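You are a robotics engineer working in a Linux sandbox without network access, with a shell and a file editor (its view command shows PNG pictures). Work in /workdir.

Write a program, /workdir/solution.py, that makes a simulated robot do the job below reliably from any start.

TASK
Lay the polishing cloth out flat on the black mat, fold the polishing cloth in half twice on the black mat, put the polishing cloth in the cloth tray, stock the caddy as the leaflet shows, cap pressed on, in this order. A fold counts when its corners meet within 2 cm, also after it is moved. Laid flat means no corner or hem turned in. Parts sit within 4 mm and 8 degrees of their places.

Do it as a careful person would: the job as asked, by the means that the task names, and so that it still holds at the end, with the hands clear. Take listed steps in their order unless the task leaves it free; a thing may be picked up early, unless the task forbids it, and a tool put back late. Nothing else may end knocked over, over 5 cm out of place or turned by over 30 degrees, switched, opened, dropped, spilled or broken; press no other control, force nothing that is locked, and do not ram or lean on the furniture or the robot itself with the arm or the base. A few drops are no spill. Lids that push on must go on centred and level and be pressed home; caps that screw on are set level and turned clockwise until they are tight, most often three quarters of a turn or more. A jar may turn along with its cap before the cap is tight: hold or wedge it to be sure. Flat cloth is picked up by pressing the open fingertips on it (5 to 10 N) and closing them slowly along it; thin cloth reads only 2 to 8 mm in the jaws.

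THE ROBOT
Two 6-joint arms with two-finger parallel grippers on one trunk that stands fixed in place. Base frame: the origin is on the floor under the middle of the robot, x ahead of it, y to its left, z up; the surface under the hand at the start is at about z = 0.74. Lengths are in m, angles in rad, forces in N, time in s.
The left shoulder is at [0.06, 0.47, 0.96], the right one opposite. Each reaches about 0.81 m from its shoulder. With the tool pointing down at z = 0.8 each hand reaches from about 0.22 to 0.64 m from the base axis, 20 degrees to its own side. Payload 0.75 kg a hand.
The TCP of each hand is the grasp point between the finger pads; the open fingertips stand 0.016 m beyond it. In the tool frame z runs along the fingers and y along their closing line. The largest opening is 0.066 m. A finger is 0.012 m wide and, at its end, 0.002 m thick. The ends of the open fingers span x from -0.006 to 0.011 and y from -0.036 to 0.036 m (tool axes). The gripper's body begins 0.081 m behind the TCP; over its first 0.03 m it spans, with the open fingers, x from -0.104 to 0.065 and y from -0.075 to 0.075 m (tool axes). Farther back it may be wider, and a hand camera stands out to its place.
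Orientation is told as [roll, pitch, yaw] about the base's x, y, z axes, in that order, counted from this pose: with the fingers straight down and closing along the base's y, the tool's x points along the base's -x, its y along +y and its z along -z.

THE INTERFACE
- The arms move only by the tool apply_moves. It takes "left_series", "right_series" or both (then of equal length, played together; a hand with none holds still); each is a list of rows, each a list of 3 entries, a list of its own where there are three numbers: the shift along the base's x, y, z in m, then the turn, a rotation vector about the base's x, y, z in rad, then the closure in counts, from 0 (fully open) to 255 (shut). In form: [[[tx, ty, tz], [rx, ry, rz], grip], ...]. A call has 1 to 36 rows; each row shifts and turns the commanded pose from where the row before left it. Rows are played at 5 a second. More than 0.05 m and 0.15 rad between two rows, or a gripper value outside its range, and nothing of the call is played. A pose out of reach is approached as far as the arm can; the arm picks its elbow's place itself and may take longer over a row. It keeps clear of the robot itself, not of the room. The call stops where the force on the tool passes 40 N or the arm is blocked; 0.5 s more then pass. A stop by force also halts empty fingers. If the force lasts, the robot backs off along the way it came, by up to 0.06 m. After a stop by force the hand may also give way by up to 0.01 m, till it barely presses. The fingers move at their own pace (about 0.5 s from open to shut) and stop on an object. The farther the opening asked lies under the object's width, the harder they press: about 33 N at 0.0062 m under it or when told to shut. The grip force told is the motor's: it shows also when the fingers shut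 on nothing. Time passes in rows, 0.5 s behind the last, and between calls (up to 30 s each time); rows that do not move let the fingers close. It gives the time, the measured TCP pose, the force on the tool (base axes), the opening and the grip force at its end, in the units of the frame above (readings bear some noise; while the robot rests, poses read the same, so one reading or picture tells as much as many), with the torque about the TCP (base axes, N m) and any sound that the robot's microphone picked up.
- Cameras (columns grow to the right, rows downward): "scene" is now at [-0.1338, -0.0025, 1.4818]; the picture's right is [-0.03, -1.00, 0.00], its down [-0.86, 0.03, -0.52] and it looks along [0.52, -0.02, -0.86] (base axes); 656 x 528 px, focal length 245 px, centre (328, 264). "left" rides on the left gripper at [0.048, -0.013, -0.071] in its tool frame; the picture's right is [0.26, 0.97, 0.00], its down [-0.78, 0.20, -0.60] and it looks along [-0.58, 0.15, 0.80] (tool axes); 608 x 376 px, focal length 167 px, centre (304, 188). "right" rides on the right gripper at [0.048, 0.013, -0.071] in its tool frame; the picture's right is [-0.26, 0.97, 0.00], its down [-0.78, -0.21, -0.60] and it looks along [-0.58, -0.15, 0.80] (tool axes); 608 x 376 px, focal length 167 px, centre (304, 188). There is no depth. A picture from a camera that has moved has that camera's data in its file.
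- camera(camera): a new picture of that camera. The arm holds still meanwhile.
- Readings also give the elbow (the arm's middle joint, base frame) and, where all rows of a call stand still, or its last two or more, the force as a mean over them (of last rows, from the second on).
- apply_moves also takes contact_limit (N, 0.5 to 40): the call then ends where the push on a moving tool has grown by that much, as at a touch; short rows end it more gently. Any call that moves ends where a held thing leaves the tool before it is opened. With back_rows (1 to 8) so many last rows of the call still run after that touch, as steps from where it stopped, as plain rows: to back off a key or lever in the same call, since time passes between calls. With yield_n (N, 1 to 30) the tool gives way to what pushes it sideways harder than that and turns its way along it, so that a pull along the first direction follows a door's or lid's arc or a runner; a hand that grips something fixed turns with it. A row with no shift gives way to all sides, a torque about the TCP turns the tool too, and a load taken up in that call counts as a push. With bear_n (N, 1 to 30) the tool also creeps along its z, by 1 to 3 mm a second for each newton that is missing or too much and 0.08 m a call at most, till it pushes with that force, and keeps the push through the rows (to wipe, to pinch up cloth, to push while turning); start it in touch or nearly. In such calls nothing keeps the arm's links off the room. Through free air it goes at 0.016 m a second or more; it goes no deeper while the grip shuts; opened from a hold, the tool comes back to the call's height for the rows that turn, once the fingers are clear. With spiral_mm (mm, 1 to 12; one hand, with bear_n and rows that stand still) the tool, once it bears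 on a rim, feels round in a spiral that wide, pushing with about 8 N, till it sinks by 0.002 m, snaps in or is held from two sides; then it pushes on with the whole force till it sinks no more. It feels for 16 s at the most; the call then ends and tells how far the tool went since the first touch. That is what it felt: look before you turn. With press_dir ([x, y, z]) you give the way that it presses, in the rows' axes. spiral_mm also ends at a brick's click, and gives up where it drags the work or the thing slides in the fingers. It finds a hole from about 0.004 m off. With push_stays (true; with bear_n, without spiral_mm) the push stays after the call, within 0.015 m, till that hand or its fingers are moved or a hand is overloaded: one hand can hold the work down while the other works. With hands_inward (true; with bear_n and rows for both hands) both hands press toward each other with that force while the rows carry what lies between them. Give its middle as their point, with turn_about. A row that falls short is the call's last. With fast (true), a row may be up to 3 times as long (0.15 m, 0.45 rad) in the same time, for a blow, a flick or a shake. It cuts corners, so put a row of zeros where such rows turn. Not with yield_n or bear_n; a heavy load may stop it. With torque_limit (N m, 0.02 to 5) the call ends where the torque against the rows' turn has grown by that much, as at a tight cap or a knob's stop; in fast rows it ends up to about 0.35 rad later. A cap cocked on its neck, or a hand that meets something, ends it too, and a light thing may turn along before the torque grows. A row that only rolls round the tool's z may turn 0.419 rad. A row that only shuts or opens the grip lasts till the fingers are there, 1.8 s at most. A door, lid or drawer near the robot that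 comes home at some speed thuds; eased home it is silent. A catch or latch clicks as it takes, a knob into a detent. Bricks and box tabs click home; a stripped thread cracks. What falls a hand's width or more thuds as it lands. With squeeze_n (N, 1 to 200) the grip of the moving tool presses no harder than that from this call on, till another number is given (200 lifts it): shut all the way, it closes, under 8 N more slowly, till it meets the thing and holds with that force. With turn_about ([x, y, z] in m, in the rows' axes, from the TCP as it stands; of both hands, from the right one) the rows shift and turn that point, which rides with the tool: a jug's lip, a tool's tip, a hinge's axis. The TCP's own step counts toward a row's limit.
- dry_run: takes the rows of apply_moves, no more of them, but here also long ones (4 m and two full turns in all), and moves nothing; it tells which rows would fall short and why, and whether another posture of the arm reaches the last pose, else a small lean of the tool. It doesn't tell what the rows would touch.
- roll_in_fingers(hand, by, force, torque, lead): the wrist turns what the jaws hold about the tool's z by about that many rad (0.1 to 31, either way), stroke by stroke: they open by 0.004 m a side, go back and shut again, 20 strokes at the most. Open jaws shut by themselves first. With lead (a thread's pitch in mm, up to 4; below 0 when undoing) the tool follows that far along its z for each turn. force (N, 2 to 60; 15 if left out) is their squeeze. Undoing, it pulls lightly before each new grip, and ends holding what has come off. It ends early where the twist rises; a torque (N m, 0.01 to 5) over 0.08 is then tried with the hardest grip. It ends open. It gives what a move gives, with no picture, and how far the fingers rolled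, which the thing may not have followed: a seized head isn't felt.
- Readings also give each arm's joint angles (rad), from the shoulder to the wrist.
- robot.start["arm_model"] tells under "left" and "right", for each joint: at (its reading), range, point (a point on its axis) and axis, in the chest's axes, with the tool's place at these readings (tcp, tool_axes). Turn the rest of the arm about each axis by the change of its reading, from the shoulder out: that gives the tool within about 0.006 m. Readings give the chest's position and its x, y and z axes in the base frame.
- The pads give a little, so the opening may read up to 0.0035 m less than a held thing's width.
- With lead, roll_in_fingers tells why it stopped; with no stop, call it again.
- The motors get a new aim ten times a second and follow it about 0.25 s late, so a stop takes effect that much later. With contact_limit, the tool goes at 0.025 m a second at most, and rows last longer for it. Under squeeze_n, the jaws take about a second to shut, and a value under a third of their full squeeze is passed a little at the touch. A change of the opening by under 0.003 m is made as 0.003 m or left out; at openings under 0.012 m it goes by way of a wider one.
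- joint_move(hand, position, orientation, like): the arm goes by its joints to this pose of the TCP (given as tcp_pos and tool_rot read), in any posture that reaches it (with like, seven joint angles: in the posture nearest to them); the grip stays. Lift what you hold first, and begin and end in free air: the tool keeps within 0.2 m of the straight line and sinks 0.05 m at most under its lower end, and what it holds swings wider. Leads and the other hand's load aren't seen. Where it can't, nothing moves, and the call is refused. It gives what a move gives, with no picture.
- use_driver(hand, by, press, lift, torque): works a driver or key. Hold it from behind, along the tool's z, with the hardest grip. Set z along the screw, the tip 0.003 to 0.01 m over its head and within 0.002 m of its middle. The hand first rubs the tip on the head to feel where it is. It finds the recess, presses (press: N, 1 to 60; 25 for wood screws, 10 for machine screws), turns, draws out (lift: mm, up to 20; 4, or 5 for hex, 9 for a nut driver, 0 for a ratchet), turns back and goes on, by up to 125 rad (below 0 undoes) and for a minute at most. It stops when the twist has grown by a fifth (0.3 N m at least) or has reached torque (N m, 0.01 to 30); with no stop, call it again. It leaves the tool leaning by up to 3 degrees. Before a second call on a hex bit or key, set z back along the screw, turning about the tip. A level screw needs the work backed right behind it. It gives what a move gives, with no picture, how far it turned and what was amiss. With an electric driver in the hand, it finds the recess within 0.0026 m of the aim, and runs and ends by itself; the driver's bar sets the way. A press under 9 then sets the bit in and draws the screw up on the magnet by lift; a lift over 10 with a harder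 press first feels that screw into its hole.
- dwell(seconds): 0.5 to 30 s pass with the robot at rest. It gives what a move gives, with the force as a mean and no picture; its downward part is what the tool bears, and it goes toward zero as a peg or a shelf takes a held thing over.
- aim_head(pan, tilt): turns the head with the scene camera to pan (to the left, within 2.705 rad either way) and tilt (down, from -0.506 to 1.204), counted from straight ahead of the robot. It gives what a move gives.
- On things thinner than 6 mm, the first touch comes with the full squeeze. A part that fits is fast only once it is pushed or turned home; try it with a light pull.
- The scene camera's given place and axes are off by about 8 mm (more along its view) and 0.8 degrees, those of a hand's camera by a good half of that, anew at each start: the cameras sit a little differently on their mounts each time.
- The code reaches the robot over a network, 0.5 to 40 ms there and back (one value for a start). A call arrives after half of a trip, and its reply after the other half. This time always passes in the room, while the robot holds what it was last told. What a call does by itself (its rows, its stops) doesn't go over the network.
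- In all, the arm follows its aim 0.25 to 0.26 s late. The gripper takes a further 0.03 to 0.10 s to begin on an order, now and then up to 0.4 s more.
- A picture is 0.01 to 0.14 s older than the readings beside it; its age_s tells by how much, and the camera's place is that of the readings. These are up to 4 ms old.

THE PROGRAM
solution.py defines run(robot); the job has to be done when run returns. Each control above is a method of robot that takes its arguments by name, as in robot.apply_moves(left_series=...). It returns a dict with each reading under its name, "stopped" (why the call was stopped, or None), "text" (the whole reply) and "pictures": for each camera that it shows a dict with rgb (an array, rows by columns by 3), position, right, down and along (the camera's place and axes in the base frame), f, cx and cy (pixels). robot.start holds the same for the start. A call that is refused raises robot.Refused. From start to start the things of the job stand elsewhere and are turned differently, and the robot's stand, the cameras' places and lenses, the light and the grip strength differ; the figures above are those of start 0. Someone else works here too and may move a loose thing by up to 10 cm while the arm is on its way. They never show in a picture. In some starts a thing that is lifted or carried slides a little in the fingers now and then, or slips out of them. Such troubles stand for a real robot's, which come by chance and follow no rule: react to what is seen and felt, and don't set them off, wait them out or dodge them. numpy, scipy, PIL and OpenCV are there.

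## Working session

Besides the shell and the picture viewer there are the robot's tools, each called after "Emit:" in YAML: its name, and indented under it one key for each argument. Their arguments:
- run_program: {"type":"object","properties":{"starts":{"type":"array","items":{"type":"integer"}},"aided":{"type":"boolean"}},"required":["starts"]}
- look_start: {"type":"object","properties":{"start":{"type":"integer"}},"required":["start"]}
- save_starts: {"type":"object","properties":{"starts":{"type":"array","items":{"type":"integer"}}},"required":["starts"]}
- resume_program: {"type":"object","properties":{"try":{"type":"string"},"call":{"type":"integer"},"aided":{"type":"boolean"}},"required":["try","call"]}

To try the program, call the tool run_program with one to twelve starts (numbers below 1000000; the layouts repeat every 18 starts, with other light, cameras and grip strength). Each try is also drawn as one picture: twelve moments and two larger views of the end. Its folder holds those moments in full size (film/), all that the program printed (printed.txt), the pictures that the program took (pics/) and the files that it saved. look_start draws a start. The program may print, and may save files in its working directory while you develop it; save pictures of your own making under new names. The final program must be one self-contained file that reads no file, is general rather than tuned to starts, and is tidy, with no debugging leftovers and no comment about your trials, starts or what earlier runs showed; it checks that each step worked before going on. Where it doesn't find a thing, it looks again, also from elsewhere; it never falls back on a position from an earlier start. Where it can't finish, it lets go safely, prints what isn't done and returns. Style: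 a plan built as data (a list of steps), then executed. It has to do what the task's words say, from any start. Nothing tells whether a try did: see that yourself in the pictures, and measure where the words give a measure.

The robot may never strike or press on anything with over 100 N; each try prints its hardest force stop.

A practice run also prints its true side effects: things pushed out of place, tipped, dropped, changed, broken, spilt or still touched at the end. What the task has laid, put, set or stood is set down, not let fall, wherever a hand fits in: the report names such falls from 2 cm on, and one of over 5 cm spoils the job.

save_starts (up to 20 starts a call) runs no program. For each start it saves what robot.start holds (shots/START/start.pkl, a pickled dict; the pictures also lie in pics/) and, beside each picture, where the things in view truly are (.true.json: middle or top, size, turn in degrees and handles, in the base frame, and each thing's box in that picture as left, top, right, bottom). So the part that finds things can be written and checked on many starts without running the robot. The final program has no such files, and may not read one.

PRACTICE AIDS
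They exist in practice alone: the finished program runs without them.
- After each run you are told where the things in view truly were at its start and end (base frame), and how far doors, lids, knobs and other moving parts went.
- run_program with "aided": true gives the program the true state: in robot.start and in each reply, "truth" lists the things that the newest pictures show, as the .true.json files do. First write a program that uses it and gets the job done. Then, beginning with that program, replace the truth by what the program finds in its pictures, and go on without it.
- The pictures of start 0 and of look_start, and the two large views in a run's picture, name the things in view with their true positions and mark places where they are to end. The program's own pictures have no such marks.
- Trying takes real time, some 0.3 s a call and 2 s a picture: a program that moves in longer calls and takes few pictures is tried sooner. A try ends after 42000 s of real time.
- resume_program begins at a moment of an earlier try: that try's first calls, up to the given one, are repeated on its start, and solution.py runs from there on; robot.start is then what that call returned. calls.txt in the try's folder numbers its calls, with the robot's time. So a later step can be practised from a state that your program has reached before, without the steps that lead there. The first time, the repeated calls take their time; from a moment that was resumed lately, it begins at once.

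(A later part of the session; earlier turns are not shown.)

```bash
cd /workdir; cat dev/src/45_fold.py
```

```text
# ---------------------------------------------------------------- folding

RIDGE_OPENING = 0.043
RIDGE_WIDTH = 0.016
# The least and the greatest sides of the cloth after so many clean folds.
FOLDED_SIDES = {1: ((0.135, 0.28), (0.163, 0.323)), 2: ((0.135, 0.14), (0.175, 0.185))}
# Place along x, height and tilt of the fingertips while the hanging halves are drawn down on the mat.
LAY_HALVES = ((0.56, 0.168, 0.55), (0.555, 0.150, 0.55), (0.50, 0.132, 0.50), (0.44, 0.112, 0.38),
              (0.39, 0.085, 0.22), (0.34, 0.048, 0.08), (0.30, 0.015, 0.0))
# The arch lies so far from the strip's end and from its hems, and is raised between two openings.
ARCH_ALONG = 0.045
ARCH_INSET = 0.034
ARCH_OPENINGS = 0.056, 0.040, 0.035
TUNNEL_ROOM = 0.004
HEM_SLOPE = 0.60
HEM_OPENING = 0.032
HEM_DEPTH = 0.042
SPINE_ALONG = 0.042
SPINE_INNER = 0.03
ROLLED_WRIST = np.array([0.0, 0.0, 0.0, 1.5, 0.0, 0.0])
# Share of the way and height of the fingertips while a fold is turned over, and each hand's roll and bend.
FLIP = ((0.06, 0.032, (0.3, 0.55), (0.6, 1.3)), (0.16, 0.058, (0.75, 0.35), (0.95, 0.85)),
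        (0.28, 0.080, (1.2, 0.15), (1.3, 0.45)), (0.45, 0.090, (1.65, -0.03), (1.65, -0.03)),
        (0.64, 0.080, (2.0, -0.2), (2.0, -0.2)), (0.79, 0.062, (2.3, -0.4), (2.3, -0.4)),
        (0.91, 0.040, (2.7, -0.6), (2.75, -0.6)), (1.0, 0.016, (np.pi, -0.75), (np.pi, -0.8)))
# The corner that the left hand holds reaches along the strip and out from it: at least and at most so far
# from the fingertips, and so much farther when it lies flat than when it stands up along the fingers.
FLAP_LIMITS = (0.034, 0.033), (0.054, 0.045)
FLAP_SPREAD = 0.010, 0.009
RELEASE = 0.016
# From the left hand's landing place: the right hand strokes so far inward, the left one so far along and out.
SMOOTHING = 0.07, 0.106
CORNER_STROKE = (0.018, 0.006), (0.021, 0.022)
FOLD_OPENING = 0.04
# Depth and rise of the finger that goes in under the last fold.
UNDER_FOLD = (-0.008, 0.0), (0.005, 0.0), (0.013, 0.002)
# Share of the way to the tray's rim, share of the turn, height and slope of the fingertips that tow the cloth.
TOW_ROUND = ((0.2, 0.2, 0.025, 0.68), (0.45, 0.5, 0.034, 0.78), (0.7, 0.8, 0.047, 0.82), (1.0, 1.0, 0.058, 0.88))
# Way past the tray's middle, height and slope.
TOW_IN = ((-0.04, 0.052, 1.0), (0.02, 0.026, 1.2), (0.054, 0.02, 1.3))


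def tip_pose(tip, axes):
    return tip - axes @ FINGERTIP, axes


def come_down(rig, poses):
    """Brings the fingertips to their poses just above the cloth, and presses them on it."""
    if rig.follow({arm: [pose] for arm, pose in poses.items()}, 0.018):
        raise Failed("a hand struck something")
    rig.settle(poses, 0.0007, 4)
    rig.press(poses, PINCH_FORCE)


def close_slowly(rig, shifts, width, rows):
    rig.nudge(shifts, closure(width), rows)
    rig.open_to(shifts, width)


def raise_ridge(rig, cloth):
    """Both hands gather a ridge on the line that halves the cloth between its near and its far edge."""
    holds = []
    for arm in rig.arms.values():
        out = arm.side * cloth.leftward
        point = cloth.rim(cloth.centre, out) - 0.022 * out
        point = (cloth.rim(point, cloth.ahead) + cloth.rim(point, -cloth.ahead)) / 2 + 0.002 * cloth.ahead
        holds.append(Hold(arm, point, bearing(-out), 0.35))
        arm.grip = closure(RIDGE_OPENING)
    rig.swing({h.arm: (h.pose(0.05)[0] + [0.0, 0.02 * h.arm.side, 0.0], h.pose()[1]) for h in holds})
    come_down(rig, {hold.arm: hold.pose(0.007) for hold in holds})
    for width in (RIDGE_WIDTH, 0.0):
        close_slowly(rig, {hold.arm: 0 * UP for hold in holds}, width, 7)
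        rig.ease(rig.arms.values())
    return holds


def folded_cloth(job, folds):
    """The cloth in the head's picture, where it has the shape of so many clean folds."""
    cloth = Cloth(job.overview(), job.room, MAT_TOP + 0.004 * folds)
    sides, (least, greatest) = np.sort(cloth.sides), FOLDED_SIDES[folds]
    probe(job.rig, 'shape', (*sides, cloth.area))  # DBG
    if (sides < least).any() or (sides > greatest).any() or cloth.area < 0.75 * sides.prod():
        raise Failed("the cloth's corners do not meet")
    return cloth


def fold_once(job):
    rig = job.rig
    cloth = Cloth(job.overview(), job.room)
    if cloth.hems.min() < 0.275:
        raise Failed("the cloth no longer lies flat")
    holds = raise_ridge(rig, cloth)
    probe(rig, 'ridge')  # DBG
    if any(hold.arm.width < CLOTH_IN_JAWS for hold in holds):
        spread(rig, {hold.arm: 0 * UP for hold in holds})
        raise Failed("the fingers did not get the cloth's middle")
    hang_and_lay(rig, holds, LAY_HALVES)
    rig.open_to(rig.arms.values(), 0.03)
    folded_cloth(job, 1)


def turn_strip(job):
    """Turns the halved cloth's hems to the left."""
    cloth = folded_cloth(job, 1)
    swivel(job, cloth, cloth.yaw, np.pi / 2)
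    cloth = folded_cloth(job, 1)
    if cloth.sides[0] < cloth.sides[1] or abs(cloth.yaw) > 0.2:
        raise Failed("the halved cloth has not turned with the fingers")


def side_axes(side, inward, slope):
    """Fingers that point inward and down by `slope`, one above the other, the camera to their left
    (`side` 1) or to their right (-1)."""
    z, x = np.cos(slope) * inward - np.sin(slope) * UP, side * np.cross(UP, inward)
    return np.stack([x, np.cross(z, x), z], 1)


def tunnel(view, mouth, along):
    """Where along the hem a fingertip has most room under the arch, and how much."""
    spots, heights = np.arange(-0.024, 0.036, 0.0005), np.arange(-0.012, 0.03, 0.0005)
    red, green, blue = colours_at(view.rgb, view.pixels(mouth + spots[:, None, None] * along + heights[:, None] * UP)).T
    cloth = (blue < 0.55 * green - 4) & (green < 1.08 * red)
    roof = ndimage.median_filter(heights[cloth.argmax(0)], 5)
    floor = np.interp(spots, spots[[0, -1]], [np.median(roof[:8]), np.median(roof[-8:])])
    room = ndimage.gaussian_filter1d(ndimage.minimum_filter1d(roof - floor, 21), 2)
    best = np.argmax(np.where(np.abs(spots) < 0.014, room, -1.0))
    return spots[best], room[best]


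def feel_mat(rig, arm, pose, opening):
    """Comes down from a pose till the lower finger touches; gives the fingertips' mean height there."""
    rig.follow({arm: [pose]}, 0.008)
    rig.settle({arm: pose}, 0.001, 2)
    rig.press([arm], 3.0, FINGERTIP - np.sign(pose[1][2, 1]) * np.array([0.0, opening / 2 + 0.002, 0.0]))
    height = arm.tip[2]
    probe(rig, 'felt', height - (pose[0] + pose[1] @ FINGERTIP)[2] + 0.004)  # DBG
    rig.ease([arm])
    return height


def take_hems(rig, strip, along):
    """The right hand arches both layers near the strip's end; the left one reaches in under the arch.
    Tells whether it has got both."""
    left, right, out = rig.left, rig.right, np.cross(UP, along)
    hem = strip.rim(strip.corners[0] + ARCH_ALONG * along - 0.03 * out, out)
    middle = at_height(strip.rim(hem - ARCH_INSET * out, -along), MAT_TOP) + ARCH_ALONG * along
    arch = Hold(right, middle + 0.003 * UP, bearing(out), 0.58)
    axes, mouth = side_axes(1, -out, HEM_SLOPE), middle + ARCH_INSET * out
    tip = mouth - HEM_DEPTH * out + (HEM_OPENING / 2 + 0.005) * np.cos(HEM_SLOPE) * UP
    lookout = tip_pose(mouth - 0.028 * along + 0.02 * out + 0.022 * UP, axes)
    left.grip, right.grip = closure(HEM_OPENING), closure(ARCH_OPENINGS[0])
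    if left.joints[4] > 0:
        rig.take_posture(left, left.inverse(*tip_pose(tip + [0.02, 0.07, 0.1], axes), ROLLED_WRIST))
    rig.follow({left: [lookout]}, 0.018)
    rig.swing({right: arch.pose(0.05)})
    come_down(rig, {right: arch.pose(0.006)})
    for opening in ARCH_OPENINGS[1:]:
        close_slowly(rig, {right: 0 * UP}, opening, 7)
        aside, room = tunnel(rig.look(left), mouth - 0.003 * out, along)
        probe(rig, 'front', (aside, room, mouth, along))  # DBG
        if room > TUNNEL_ROOM:
            break
    tip = tip + aside * along
    outside = tip_pose(tip + (HEM_DEPTH + 0.019) * out + 0.004 * UP, axes)
    tip = at_height(tip, feel_mat(rig, left, outside, HEM_OPENING) + 0.001)
    for pose in (tip_pose(tip + back * out, axes) for back in np.linspace(HEM_DEPTH + 0.002, 0.0, 5)):
        rig.follow({left: [pose]}, 0.008)
        rig.settle({left: pose}, 0.001, 2)
    probe(rig, 'in')  # DBG
    rig.ease([right])
    rig.follow({right: [(right.place + 0.05 * UP - 0.04 * out, right.pose[1])]}, 0.015)
    for width in (0.016, 0.007, 0.0):
        close_slowly(rig, {left: 0 * UP}, width, 3)
    rig.follow({left: [tip_pose(tip + 0.012 * along + 0.02 * UP, axes)]}, 0.015)
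    view = rig.look(left)
    beneath = at_height(tip, MAT_TOP + 0.002) + np.array(
        [a * along + b * out for a in np.arange(-0.003, 0.033, 0.003) for b in np.arange(0.001, 0.017, 0.003)])
    left_behind = is_yellow(colours_at(view.rgb, view.pixels(beneath))).mean()
    probe(rig, 'lifted', (left_behind, view.pixels(beneath)))  # DBG
    rig.follow({left: [tip_pose(tip + 0.005 * along, axes)]}, 0.01)
    if left_behind < 0.4 and left.width > CLOTH_IN_JAWS:
        return True
    rig.open_to([left], HEM_OPENING)
    rig.follow({left: [outside]}, 0.01)
    return False


def scoop_fold(rig, arm, nose, out, axes, thick, inner, shift):
    """One fingertip presses on the layers `inner` behind a fold, the other scoops the fold up."""
    outer = 0.012
    axes = turn(np.cross(UP, out) * np.arcsin(0.6 * thick / (inner + outer))) @ axes
    point = at_height(nose + (outer - inner) / 2 * out, MAT_TOP + 0.7 * thick)
    arm.grip = closure(inner + outer)
    rig.swing({arm: arm.within_reach(point + 0.06 * UP, axes)})
    come_down(rig, {arm: arm.within_reach(point + 0.007 * UP, axes)})
    close_slowly(rig, {arm: -shift * out}, 0.0, 7)
    rig.ease([arm])
    if arm.width < CLOTH_IN_JAWS:
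        raise Failed("the fingers did not pick the fold up")


def flip_pose(arm, tip, out, roll, bend):
    """Fingers that hold the cloth from the side, bent against its plane, and rolled over with it."""
    return tip_pose(tip, turn(roll * out) @ side_axes(arm.side, -arm.side * out, bend))


def flip_route(arm, out, goal):
    """A hand's poses in an arc to the goal, rolling as far as its wrist allows."""
    stations = [(at_height(arm.tip + share * (goal - arm.tip), MAT_TOP + height), *hands[HANDS.index(arm.name)])
                for share, height, *hands in FLIP]
    end, _, last_bend = stations[-1]
    for most in np.arange(np.pi, 2.4, -0.04):
        last = flip_pose(arm, end, out, most, last_bend)
        joints = arm.inverse(*last, arm.joints)
        if joints is not None and joints[2] > 0.6 and -2.92 < joints[5] < 1.0:
            arc = [flip_pose(arm, tip, out, min(roll, most - 0.15), bend) for tip, roll, bend in stations[:-1]]
            return arc + [last]
    raise Failed("the far end of the halved cloth is out of reach")


def edge_beyond(view, points, way):
    """How far the cloth's edge lies beyond some points along it, at each of them."""
    steps = np.arange(-0.025, 0.025, 0.0005)
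    cloth = is_yellow(colours_at(view.rgb, view.pixels(points[:, None] + steps[:, None] * way)))
    return np.where(cloth, steps, steps[0]).max(1)


def sight_far_end(rig, corner, along):
    """The strip's far corner, sighted along its edge: the head sees it too far off where it curls up."""
    out = np.cross(UP, along)
    rig.swing({rig.right: rig.right.within_reach(corner - 0.11 * out + 0.1 * UP, tool_axes(bearing(out), 0.75))})
    rig.call("dwell", seconds=0.5)
    edge = corner - np.outer(np.arange(0.008, 0.03, 0.002), out)
    beyond = np.median(edge_beyond(rig.look(rig.right), edge, along))
    probe(rig, 'sighted', (corner + beyond * along, corner))  # DBG
    return corner + beyond * along if abs(beyond) < 0.02 else corner


def turn_over(rig, along, corner, flap):
    """Both hands take the strip's end over to its far corner, and line it up with the hems below.
    Gives the place that the left one is to come down at."""
    out, aside = np.cross(UP, along), 0.0
    landing = at_height(corner - flap @ [along, out], rig.left.tip[2])
    way, crease = unit(landing - rig.left.tip), (landing + rig.left.tip) / 2
    routes = {arm: flip_route(arm, out, arm.tip + 2 * (crease - arm.tip) @ way * way) for arm in rig.arms.values()}
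    for first in range(0, len(FLIP), 2):
        if first == len(FLIP) - 2:
            hem = corner - np.outer(np.arange(0.02, 0.06, 0.002), along)
            rig.call("dwell", seconds=0.5)
            aside = np.clip(np.median(edge_beyond(rig.look(rig.left), hem - 0.001 * UP, out)), -0.012, 0.012)
            probe(rig, 'hem', aside)  # DBG
        legs = {arm: [(place + aside * out, axes) for place, axes in route[first:first + 2]]
                for arm, route in routes.items()}
        if rig.follow(legs, 0.018):
            raise Failed("the hands were stopped while they turned the fold over")
    rig.settle({arm: leg[-1] for arm, leg in legs.items()}, 0.001, 2)
    return landing + aside * out


def draw_out(rig, arm):
    """Opens the jaws a little and draws the fingers out from between the layers."""
    rig.open_to([arm], RELEASE)
    rig.follow({arm: [(arm.place - 0.055 * arm.pose[1][:, 2], arm.pose[1])]}, 0.01)


def roll_back(rig, arm):
    rig.follow({arm: [(arm.place + [-0.04, 0.02 * arm.side, 0.09], arm.pose[1] @ rot_z(0.6 * arm.side))]})


def smooth_out(rig, landing, along):
    """The left hand holds the hems down while the right one lets go and strokes the slack away from them;
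    the right one then holds the cloth down while the left one lets go and strokes the corner flat."""
    left, right, start, out = rig.left, rig.right, at_height(landing, MAT_TOP + 0.009), np.cross(UP, along)
    axes = left.pose[1]
    rig.settle({left: tip_pose(start, axes)}, 0.001, 2)
    rig.press([left], 5.0)
    draw_out(rig, right)
    roll_back(rig, right)
    probe(rig, 'pinned')  # DBG
    stroke(rig, {right: [tip_pose(start - gone * out, tool_axes(bearing(out), 0.58)) for gone in SMOOTHING]})
    come_down(rig, {right: tip_pose(start - 0.08 * out + 0.008 * UP, right.pose[1])})
    probe(rig, 'smooth')  # DBG
    rig.ease([left])
    rig.follow({left: [(left.place + 0.008 * UP, axes)]}, 0.008)
    draw_out(rig, left)
    probe(rig, 'free')  # DBG
    corner = [tip_pose(start + a * along + b * out, axes @ rot_z(0.3)) for a, b in CORNER_STROKE]
    left.grip = closure(0.004)
    rig.follow({left: [(corner[0][0] + 0.04 * UP, corner[0][1])]})
    slide(rig, {left: corner})
    probe(rig, 'ironed')  # DBG
    roll_back(rig, left)
    rig.ease([right])


def fold_again(job):
    rig = job.rig
    job.park()
    for _ in range(3):
        job.park(rig.right)
        strip = Cloth(rig.look(), job.room, MAT_TOP + 0.004)
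        along = unit(at_height(strip.corners[3] - strip.corners[0], 0.0))
        probe(rig, 'before', strip.corners)  # DBG
        if take_hems(rig, strip, along):
            break
    else:
        raise Failed("the fingers did not get both layers of the halved cloth")
    out = np.cross(UP, along)
    near, _, _, far = Cloth(rig.look(), job.room, MAT_TOP + 0.004).corners
    flap = np.clip([-along, out] @ (near - rig.left.tip) + FLAP_SPREAD, *FLAP_LIMITS)
    note('flap', *mm(flap))  # DBG
    sighted = sight_far_end(rig, far, along)
    end = strip.rim(strip.corners[1] + 0.03 * (along + out), -along)
    scoop_fold(rig, rig.right, strip.rim(end + SPINE_ALONG * along, -out), -out, tool_axes(bearing(-along), 0.25),
               0.003, SPINE_INNER, SPINE_INNER / 2 - 0.001)
    far = Cloth(rig.look(), job.room, MAT_TOP + 0.004).corners
    probe(rig, 'spine', far)  # DBG
    landing = turn_over(rig, along, sighted + (far[3] - sighted) @ out * out, flap)
    probe(rig, 'held', landing)  # DBG
    smooth_out(rig, landing, along)
    folded_cloth(job, 2)
    job.fold_heading = bearing(along)


def grip_fold(rig, nose, inward, slope):
    """The right hand takes a round fold by its faces, with its lower finger under the bulge."""
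    arm, axes = rig.right, side_axes(1, inward, slope)
    tip = nose + (FOLD_OPENING / 2 + 0.002) * axes[:, 1]
    arm.grip = closure(FOLD_OPENING)
    above = arm.inverse(*tip_pose(tip - 0.03 * inward + 0.1 * UP, axes))
    if above is None:
        raise Failed("the folded cloth is out of reach")
    rig.take_posture(arm, above if above[4] < 0 else flipped(above))
    outside = tip_pose(tip - 0.016 * inward + 0.007 * UP, axes)
    tip = at_height(tip, feel_mat(rig, arm, outside, FOLD_OPENING) + 0.001)
    for pose in (tip_pose(tip + depth * inward + rise * UP, axes) for depth, rise in UNDER_FOLD):
        rig.follow({arm: [pose]}, 0.008)
        rig.settle({arm: pose}, 0.001, 1)
    probe(rig, 'under')  # DBG
    for width in (0.026, 0.013, 0.0):
        close_slowly(rig, {arm: 0 * UP}, width, 3)
    if arm.width < CLOTH_IN_JAWS:
        raise Failed("the fingers did not pick the fold up")


def tow_route(start, way, tray, yaw):
    """Places, headings and slopes of the fingertips that swing the cloth round behind them and over the rim."""
    onward, last = heading(yaw - np.pi / 2), yaw + 1.48
    tray = tray + 0.008 * heading(yaw)
    rim = tray - TRAY_SIDE / 2 * onward
    bend = np.array([min(rim[0], start[0]) - 0.09 * np.cos(way), start[1] + 0.3 * (rim[1] - start[1]), 0.0])
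    route = [(at_height((1 - s) ** 2 * start + 2 * s * (1 - s) * bend + s ** 2 * rim, TABLE + height),
              way + turned * (last - way), slope) for s, turned, height, slope in TOW_ROUND]
    route += [(at_height(tray + gone * onward, TABLE + height), last, slope) for gone, height, slope in TOW_IN]
    return [station for station in route[:-1] if (station[0] - start) @ onward > 0] + route[-1:]


def tow_pose(arm, tip, way, slope):
    """The fingers' pose at a station, less steep where the wrist would meet its end."""
    for less in np.arange(0.0, 0.5, 0.03):
        pose = tip_pose(tip, side_axes(1, heading(way), slope - less))
        joints = arm.inverse(*pose, arm.joints)
        if joints is not None and 0.0 < joints[5] < 2.9:
            return pose
    raise Failed("the tray is out of reach")


def put_in_tray(job):
    """Tows the cloth by its last fold, so that its layers lie on each other all the way."""
    rig, arm = job.rig, job.rig.right
    cloth = folded_cloth(job, 2)
    tray, yaw = job.find_tray(rig.look())
    inward = max(quarters(cloth.yaw), key=lambda n: n @ heading(job.fold_heading))
    across = np.cross(UP, inward)
    ends = [cloth.rim(cloth.centre + aside * across, -inward) for aside in (-0.035, 0.035)]
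    way = bearing(np.cross(ends[1] - ends[0], UP))
    nose = at_height(cloth.rim(cloth.centre, -inward), MAT_TOP)
    near_tray = np.abs((nose - 0.1 * inward - tray) @ rot_z(yaw))[:2].max() < TRAY_SIDE / 2 + 0.04
    grip_fold(rig, nose, heading(way), 1.0 if near_tray else HEM_SLOPE)
    probe(rig, 'picked')  # DBG
    for tip, job.fold_heading, slope in tow_route(arm.tip, way, tray, yaw):
        convey(rig, {arm: tow_pose(arm, tip, job.fold_heading, slope)}, 0.015)
        probe(rig, 'tow')  # DBG
    rig.open_to([arm], 0.03)
    rig.nudge({arm: -0.12 * arm.pose[1][:, 2]}, rows=8)
    cloth = folded_cloth(job, 2)
    tray, yaw = job.find_tray(rig.look())
    if np.abs((cloth.outline - tray) @ rot_z(yaw))[:, :2].max() > TRAY_SIDE / 2 + 0.005:
        raise Failed("the cloth does not lie within the tray")
```

```bash
cd /workdir; cat dev/src/00_base.py dev/src/10_arm.py
```

```text
"""Fold the polishing cloth, put it in its tray and stock the cleaning caddy."""
import itertools
from contextlib import suppress
from dataclasses import dataclass
from functools import partial
from operator import itemgetter
from typing import Callable

import cv2
import numpy as np
from scipy import ndimage
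from scipy.optimize import least_squares
from scipy.spatial.transform import Rotation

TABLE = 0.74
MAT_TOP = TABLE + 0.002
MAT_SIDE = 0.42
UP = np.array([0.0, 0.0, 1.0])
HANDS = ("left", "right")
first_item = itemgetter(0)


class Failed(Exception):
    """A step that did not work."""


# ---------------------------------------------------------------- geometry

def rot_z(a):
    c, s = np.cos(a), np.sin(a)
    return np.array([[c, -s, 0.0], [s, c, 0.0], [0.0, 0.0, 1.0]])


def rot_y(a):
    c, s = np.cos(a), np.sin(a)
    return np.array([[c, 0.0, s], [0.0, 1.0, 0.0], [-s, 0.0, c]])


def turn(vector):
    return cv2.Rodrigues(np.asarray(vector, float))[0]


def turn_vector(matrix):
    return Rotation.from_matrix(matrix).as_rotvec()


def unit(v):
    v = np.asarray(v, float)
    return v / max(np.linalg.norm(v), 1e-12)


def wrap(a):
    return (a + np.pi) % (2 * np.pi) - np.pi


def bearing(v):
    return np.arctan2(v[1], v[0])


def heading(a):
    return np.array([np.cos(a), np.sin(a), 0.0])


def quarters(yaw):
    """The four ways of a square turned by `yaw`: back, right, ahead, left."""
    return np.array([heading(yaw + k * np.pi / 2) for k in (2, 3, 0, 1)])


def at_height(p, z):
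    return np.array([p[0], p[1], z])


def apart(a, b):
    """Level distance of two places."""
    return float(np.hypot(a[0] - b[0], a[1] - b[1]))


FINGERS_DOWN = np.diag([-1.0, 1.0, -1.0])


def tool_axes(yaw, lean=0.0):
    """Fingers closing level, across the way `yaw`, and leaning that way by `lean`."""
    return rot_z(yaw) @ rot_y(-lean) @ FINGERS_DOWN


# ---------------------------------------------------------------- arms

UPPER_ARM = np.array([0.05955, 0.0, 0.3])
FOREARM = 0.3
HAND_LENGTH = 0.1997
JOINT_LOW = np.array([-3.0, -1.75, 0.36, -3.0, -1.75, -2.98])
JOINT_HIGH = np.array([3.0, 1.19, 3.04, 3.0, 2.12, 2.98])
JOINT_PLAY = np.array([2.0, 8.5, 6.0, 1.0, 2.0, 3.5]) * 1e-3
JOINT_STIFFNESS = np.array([90.0, 205.0, 265.0, 45.0, 105.0, 20.0])
ARM_ERROR_SPREAD = np.r_[[0.008] * 3, [0.006] * 2, 0.015, 0.008, 0.008, [0.04] * 3,
                         [0.006] * 3, [0.006] * 3]
NO_ERROR = np.zeros(len(ARM_ERROR_SPREAD))
OPENING = 0.066
FULL_SQUEEZE = 200.0
FINGERTIP = np.array([0.0035, 0.0, 0.016])
# The hand as balls in the tool's frame: x, y, z, radius. A finger's y counts from its pad.
FINGER_BALLS = np.array([[0.003, 0.001, 0.011, 0.005], [0.003, 0.004, -0.002, 0.007],
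                         [0.002, 0.008, -0.020, 0.011], [0.0, 0.013, -0.042, 0.018],
                         [0.0, 0.016, -0.066, 0.022]])
HAND_BALLS = np.array([[0.0, 0.048, -0.100, 0.030], [0.0, -0.048, -0.100, 0.030],
                       [0.0, 0.0, -0.105, 0.038], [0.052, 0.0, -0.078, 0.022],
                       [-0.050, 0.0, -0.135, 0.030], [-0.095, 0.012, -0.125, 0.032],
                       [-0.095, -0.012, -0.125, 0.032], [0.0, 0.0, -0.150, 0.040]])


def read_axes(angles):
    return Rotation.from_euler("xyz", angles).as_matrix() @ FINGERS_DOWN


def picture_axes(picture):
    u, _, v = np.linalg.svd(np.stack([picture["right"], picture["down"], picture["along"]], 1))
    return u @ v


class Arm:
    """Kinematics of one arm. `error` holds the shoulder's shift and tilt, the joints'
    offsets and the shift and turn of the camera's mount."""

    def __init__(self, name, start):
        self.name = name
        self.side = 1 if name == "left" else -1
        self.shoulder = np.add(start["chest position"], start["arm_model"][name]["point"][1])
        self.error = NO_ERROR
        self.lead = np.zeros(6)
        self.push = np.zeros(6)
        self.grip = 0
        self.read(start)
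        picture = start["pictures"][name]
        place, axes = self.forward(self.joints, NO_ERROR)
        self.mount = axes.T @ (picture["position"] - place), axes.T @ picture_axes(picture)

    def read(self, reply):
        q, s = reply[self.name + "_joint angles"], -self.side
        self.joints = self.refine(np.array([s * q[0], q[1], q[3], s * q[4], q[5], s * q[6]]),
                                  reply[self.name + "_tcp_pos"],
                                  read_axes(reply[self.name + "_tool_rot"]))
        self.width = reply[self.name + "_width"]
        self.force = np.array(reply[self.name + "_contact_force"])

    def refine(self, joints, place, axes):
        """Coarse joint readings, sharpened by the pose read with them."""
        def miss(q):
            p, r = self.forward(q, NO_ERROR)
            return np.r_[p - place, 0.2 * turn_vector(r @ axes.T)]
        now = miss(joints)
        slope = np.stack([(miss(joints + d) - now) / 1e-5 for d in 1e-5 * np.eye(6)], 1)
        return joints - np.linalg.solve(slope.T @ slope + 1e-3 * np.eye(6), slope.T @ now)

    def chain(self, joints, error=None):
        """Elbow, wrist and the tool's axes."""
        e = self.error if error is None else error
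        q = joints + e[5:11]
        waist = turn([e[3], e[4], 0.0]) @ rot_z(q[0])
        elbow = self.shoulder + e[:3] + waist @ rot_y(q[1]) @ UPPER_ARM
        forearm = waist @ rot_y(q[1] + q[2])
        axes = forearm @ rot_z(q[3]) @ rot_y(q[4]) @ rot_z(q[5])
        return elbow, elbow + FOREARM * forearm[:, 2], axes

    def forward(self, joints, error=None):
        _, wrist, axes = self.chain(joints, error)
        return wrist + HAND_LENGTH * axes[:, 2], axes

    def camera_pose(self, joints, error=None):
        e = self.error if error is None else error
        place, axes = self.forward(joints, e)
        return place + axes @ (self.mount[0] + e[11:14]), axes @ turn(e[14:17]) @ self.mount[1]

    def inverse(self, place, axes, near=None):
        """Joint readings for a true pose, the wrist unrolled or else nearest to `near`."""
        e = self.error
        base = turn([e[3], e[4], 0.0])
        wrist = base.T @ (place - HAND_LENGTH * axes[:, 2] - self.shoulder - e[:3])
        upper, span = np.linalg.norm(UPPER_ARM), np.linalg.norm(wrist)
        cosine = (span ** 2 - upper ** 2 - FOREARM ** 2) / (2 * upper * FOREARM)
        if abs(cosine) >= 1:
            return None
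        bend, crook = np.arccos(cosine), np.arctan2(UPPER_ARM[0], UPPER_ARM[2])
        waist = bearing(wrist)
        lift = (np.arctan2(np.hypot(wrist[0], wrist[1]), wrist[2]) - crook
                - np.arctan2(FOREARM * np.sin(bend), upper + FOREARM * cosine))
        m = (base @ rot_z(waist) @ rot_y(lift + bend + crook)).T @ axes
        roll, pitch = np.arctan2(m[1, 2], m[0, 2]), np.arccos(np.clip(m[2, 2], -1, 1))
        options = []
        for r, p in ((roll, pitch), (wrap(roll + np.pi), -pitch)):
            rest = (rot_z(r) @ rot_y(p)).T @ m
            options.append(np.array([waist, lift, bend + crook, r, p, bearing(rest[:, 0])]) - e[5:11])
        best = min(options, key=lambda q: abs(q[3] - (0.0 if near is None else near[3])))
        return best if (best > JOINT_LOW).all() and (best < JOINT_HIGH).all() else None

    @property
    def pose(self):
        return self.forward(self.joints)

    @property
    def place(self):
        return self.pose[0]

    @property
    def tip(self):
        place, axes = self.pose
        return place + axes @ FINGERTIP

    def give(self, force, offset):
        """How far the soft joints give when the tool's point `offset` pushes with `force`."""
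        poses = [self.forward(self.joints + d) for d in np.r_[np.zeros((1, 6)), 1e-5 * np.eye(6)]]
        points = np.array([place + axes @ offset for place, axes in poses])
        return (points[1:] - points[0]) @ force / 1e-5 / JOINT_STIFFNESS

    def balls(self, joints, width):
        """Middles and radii of balls that fill the fingers, the hand and the forearm."""
        elbow, wrist, axes = self.chain(joints)
        finger = FINGER_BALLS + [0.0, width / 2, 0.0, 0.0]
        hand = np.r_[finger, finger * [1, -1, 1, 1], HAND_BALLS]
        middles = wrist + (hand[:, :3] + [0.0, 0.0, HAND_LENGTH]) @ axes.T
        return np.r_[middles, np.linspace(wrist, elbow, 6)], np.r_[hand[:, 3], [0.05] * 6]

    def outward(self, place):
        return bearing(np.asarray(place)[:2] - self.shoulder[:2])

    def strain(self, pose):
        """Grows as a pose nears full stretch, a straight wrist or a joint's end."""
        q = self.inverse(*pose)
        if q is None or q[2] < 0.42:
            return np.inf
        return (4 * max(0.0, 0.75 - q[2]) + 4 * max(0.0, 0.4 - q[4]) + 0.2 * abs(q[3])
                + max(0.0, abs(q[5]) - 2.2))

    def within_reach(self, point, axes, offset=FINGERTIP):
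        """The pose with the tool's point `offset` at `point`, leaning outward if it has to."""
        hinge = np.cross(heading(self.outward(point)), UP)
        for elbow, lean in itertools.product((0.55, 0.4), np.arange(0.0, 1.0, 0.03)):
            leaning = turn(lean * hinge) @ axes
            joints = self.inverse(point - leaning @ offset, leaning)
            if joints is not None and joints[2] > elbow:
                return point - leaning @ offset, leaning
        raise Failed(f"a place is out of the {self.name} arm's reach")


def flipped(joints):
    """The same pose with the wrist rolled half round and bent the other way."""
    return np.r_[joints[:3], wrap(joints[3] + np.pi), -joints[4], wrap(joints[5] + np.pi)]


def gap_between(a, b):
    """The least gap of two sets of balls."""
    return float((np.linalg.norm(a[0][:, None] - b[0], axis=2) - a[1][:, None] - b[1]).min())


def closure(width):
    return int(round(np.clip(255 * (1 - width / OPENING), 0, 255)))


def blend(a, b, share):
    return a[0] + share * (b[0] - a[0]), turn(share * turn_vector(b[1] @ a[1].T)) @ a[1]


def steps_between(a, b, pace):
    """Rows needed from one pose to the next at `pace` metres a row."""
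    spin = np.linalg.norm(turn_vector(b[1] @ a[1].T))
    return max(np.linalg.norm(b[0] - a[0]) / pace, spin / min(0.11, 6 * pace))


class Rig:
    """The robot, moved in true poses."""

    def __init__(self, robot):
        self.robot = robot
        self.arms = {name: Arm(name, robot.start) for name in HANDS}
        self.left, self.right = self.arms["left"], self.arms["right"]
        self.scene_error = np.zeros(6)
        self.snaps = 0

    def call(self, control, **arguments):
        try:
            reply = getattr(self.robot, control)(**arguments)
        except self.robot.Refused as refusal:
            raise Failed(f"the robot refused a move ({refusal})") from None
        self.snaps += "snap" in reply["text"].partition("heard:")[2].partition("\n")[0]
        for arm in self.arms.values():
            arm.read(reply)
            if reply["stopped"]:
                arm.push, arm.lead = np.zeros(6), np.zeros(6)
        return reply

    def rows(self, arm, path):
        """Rows along a joint path, led by the joints' friction."""
        rows, before = [], arm.joints
        aim = arm.forward(before + arm.lead, NO_ERROR)
        for joints in path:
            arm.lead = np.clip(arm.lead + 8 * (joints - before), -JOINT_PLAY, JOINT_PLAY)
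            place, axes = arm.forward(joints + arm.lead, NO_ERROR)
            shift, spin = place - aim[0], turn_vector(axes @ aim[1].T)
            share = min(1.0, 0.0495 / (np.linalg.norm(shift) + 1e-9),
                        0.148 / (np.linalg.norm(spin) + 1e-9))
            rows.append([(share * shift).tolist(), (share * spin).tolist(), arm.grip])
            aim, before = (aim[0] + share * shift, turn(share * spin) @ aim[1]), joints
        return rows

    def play(self, paths, **options):
        """Runs joint paths of equal length; tells why they were stopped, if they were."""
        series = {arm.name + "_series": self.rows(arm, path) for arm, path in paths.items()}
        for first in range(0, len(next(iter(series.values()))), 36):
            part = {name: rows[first:first + 36] for name, rows in series.items()}
            stopped = self.call("apply_moves", **part, **options)["stopped"]
            if stopped:
                return stopped
        return None

    def follow(self, routes, pace=0.025, **options):
        """Straight lines through each arm's poses, the arms keeping in step."""
        poses = {arm: [arm.pose] + list(route) for arm, route in routes.items()}
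        paths = {arm: [arm.joints] for arm in routes}
        for leg in range(len(next(iter(routes.values())))):
            count = max(steps_between(p[leg], p[leg + 1], pace) for p in poses.values())
            count = max(1, int(np.ceil(count - 0.05)))
            for (arm, p), k in itertools.product(poses.items(), range(1, count + 1)):
                joints = arm.inverse(*blend(p[leg], p[leg + 1], k / count), near=paths[arm][-1])
                if joints is None and k == count:
                    raise Failed(f"a place is out of the {arm.name} arm's reach")
                paths[arm].append(paths[arm][-1] if joints is None else joints)
        return self.play({arm: path[1:] for arm, path in paths.items()}, **options)

    def settle(self, goals, within=0.001, tries=4):
        """Corrects what the soft joints have left undone."""
        for _ in range(tries):
            off = {arm: [goal] for arm, goal in goals.items()
                   if steps_between(arm.pose, goal, within) > 1}
            if not off or self.follow(off):
                break

    def swing(self, goals, pace=0.04):
        """Goes by the joints, through free air."""
        ends = {arm: arm.inverse(*goal) for arm, goal in goals.items()}
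        if any(end is None for end in ends.values()):
            raise Failed("a place is out of reach")
        plain = {arm: end for arm, end in ends.items() if min(arm.joints[4], end[4]) > 0.12}
        count = 1
        for arm, end in plain.items():
            poses = [arm.forward(q) for q in np.linspace(arm.joints, end, 9)]
            longest = max(steps_between(a, b, pace) for a, b in zip(poses, poses[1:]))
            count = max(count, int(np.ceil(8 * longest)))
        if plain and self.play({arm: np.linspace(arm.joints, end, count + 1)[1:] for arm, end in plain.items()}):
            raise Failed("a hand was stopped on its way")
        for arm, end in ends.items():
            if arm not in plain or np.abs(arm.joints - end).max() > 0.3:
                self.take_posture(arm, end)

    def take_posture(self, arm, joints):
        if joints is None:
            raise Failed(f"a place is out of the {arm.name} arm's reach")
        place, axes = arm.forward(joints, NO_ERROR)
        q, s, before = joints.tolist(), -arm.side, arm.joints
        self.call("joint_move", hand=arm.name, position=place.tolist(),
                  orientation=Rotation.from_matrix(axes @ FINGERS_DOWN).as_euler("xyz").tolist(),
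                  like=[s * q[0], q[1], 0.0, q[2], s * q[3], q[4], s * q[5]])
        arm.lead = JOINT_PLAY * np.sign(joints - before)
        if np.linalg.norm(arm.place - arm.forward(joints)[0]) > 0.04:
            raise Failed(f"the {arm.name} arm did not arrive")

    def stand(self, closures, **options):
        """Rows that only work the fingers."""
        series = {}
        for arm, values in closures.items():
            series[arm.name + "_series"] = [[[0, 0, 0], [0, 0, 0], int(v)] for v in values]
            arm.grip = int(values[-1])
        return self.call("apply_moves", **series, **options)

    def bear(self, forces, offset=FINGERTIP):
        """Aims the joints so far beyond where they are that the tools push straight, without drift."""
        series = {}
        for arm, force in forces.items():
            push = arm.give(force, offset)
            old, new = (arm.forward(arm.joints + q, NO_ERROR) for q in (arm.push, push))
            count = int(np.ceil(steps_between(old, new, 0.006))) + 1
            row = [((new[0] - old[0]) / count).tolist(), (turn_vector(new[1] @ old[1].T) / count).tolist(), arm.grip]
            series[arm], arm.push = [row] * count, push
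        length = max(map(len, series.values())) + 2
        return self.call("apply_moves", **{
            arm.name + "_series": rows + [[[0, 0, 0], [0, 0, 0], arm.grip]] * (length - len(rows))
            for arm, rows in series.items()})["stopped"]

    def press(self, arms, force, offset=FINGERTIP):
        """Comes down from just above a surface till each tool bears on it with about `force`."""
        asked = dict.fromkeys(arms, 0.0)
        missing = dict.fromkeys(arms, force + 2.0)
        for _ in range(6):
            asked = {arm: asked[arm] + missing[arm] for arm in missing}
            if self.bear({arm: -value * UP for arm, value in asked.items()}, offset):
                raise Failed("a hand struck something")
            missing = {arm: force - arm.force[2] for arm in asked if abs(force - arm.force[2]) > 0.2 * force}
            if not missing:
                break

    def ease(self, arms):
        self.bear({arm: np.zeros(3) for arm in arms})

    def nudge(self, shifts, closures=None, rows=2):
        """Shifts the commanded poses, whatever the hands touch, while the fingers go to `closures`."""
        series = {}
        for arm, shift in shifts.items():
            last = arm.grip if closures is None else closures
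            grips, arm.grip = np.linspace(arm.grip, last, rows + 1)[1:], last
            series[arm.name + "_series"] = [[(shift / rows).tolist(), [0, 0, 0], int(g)] for g in grips]
        return self.call("apply_moves", **series)["stopped"]

    def open_to(self, arms, width):
        self.stand({arm: [closure(width)] * 2 for arm in arms})

    def look(self, arm=None):
        """A picture from a hand's camera, or else from the head's."""
        name = arm.name if arm else "scene"
        picture = self.robot.camera(camera=name)["pictures"][name]
        return View(self, arm, picture)
```

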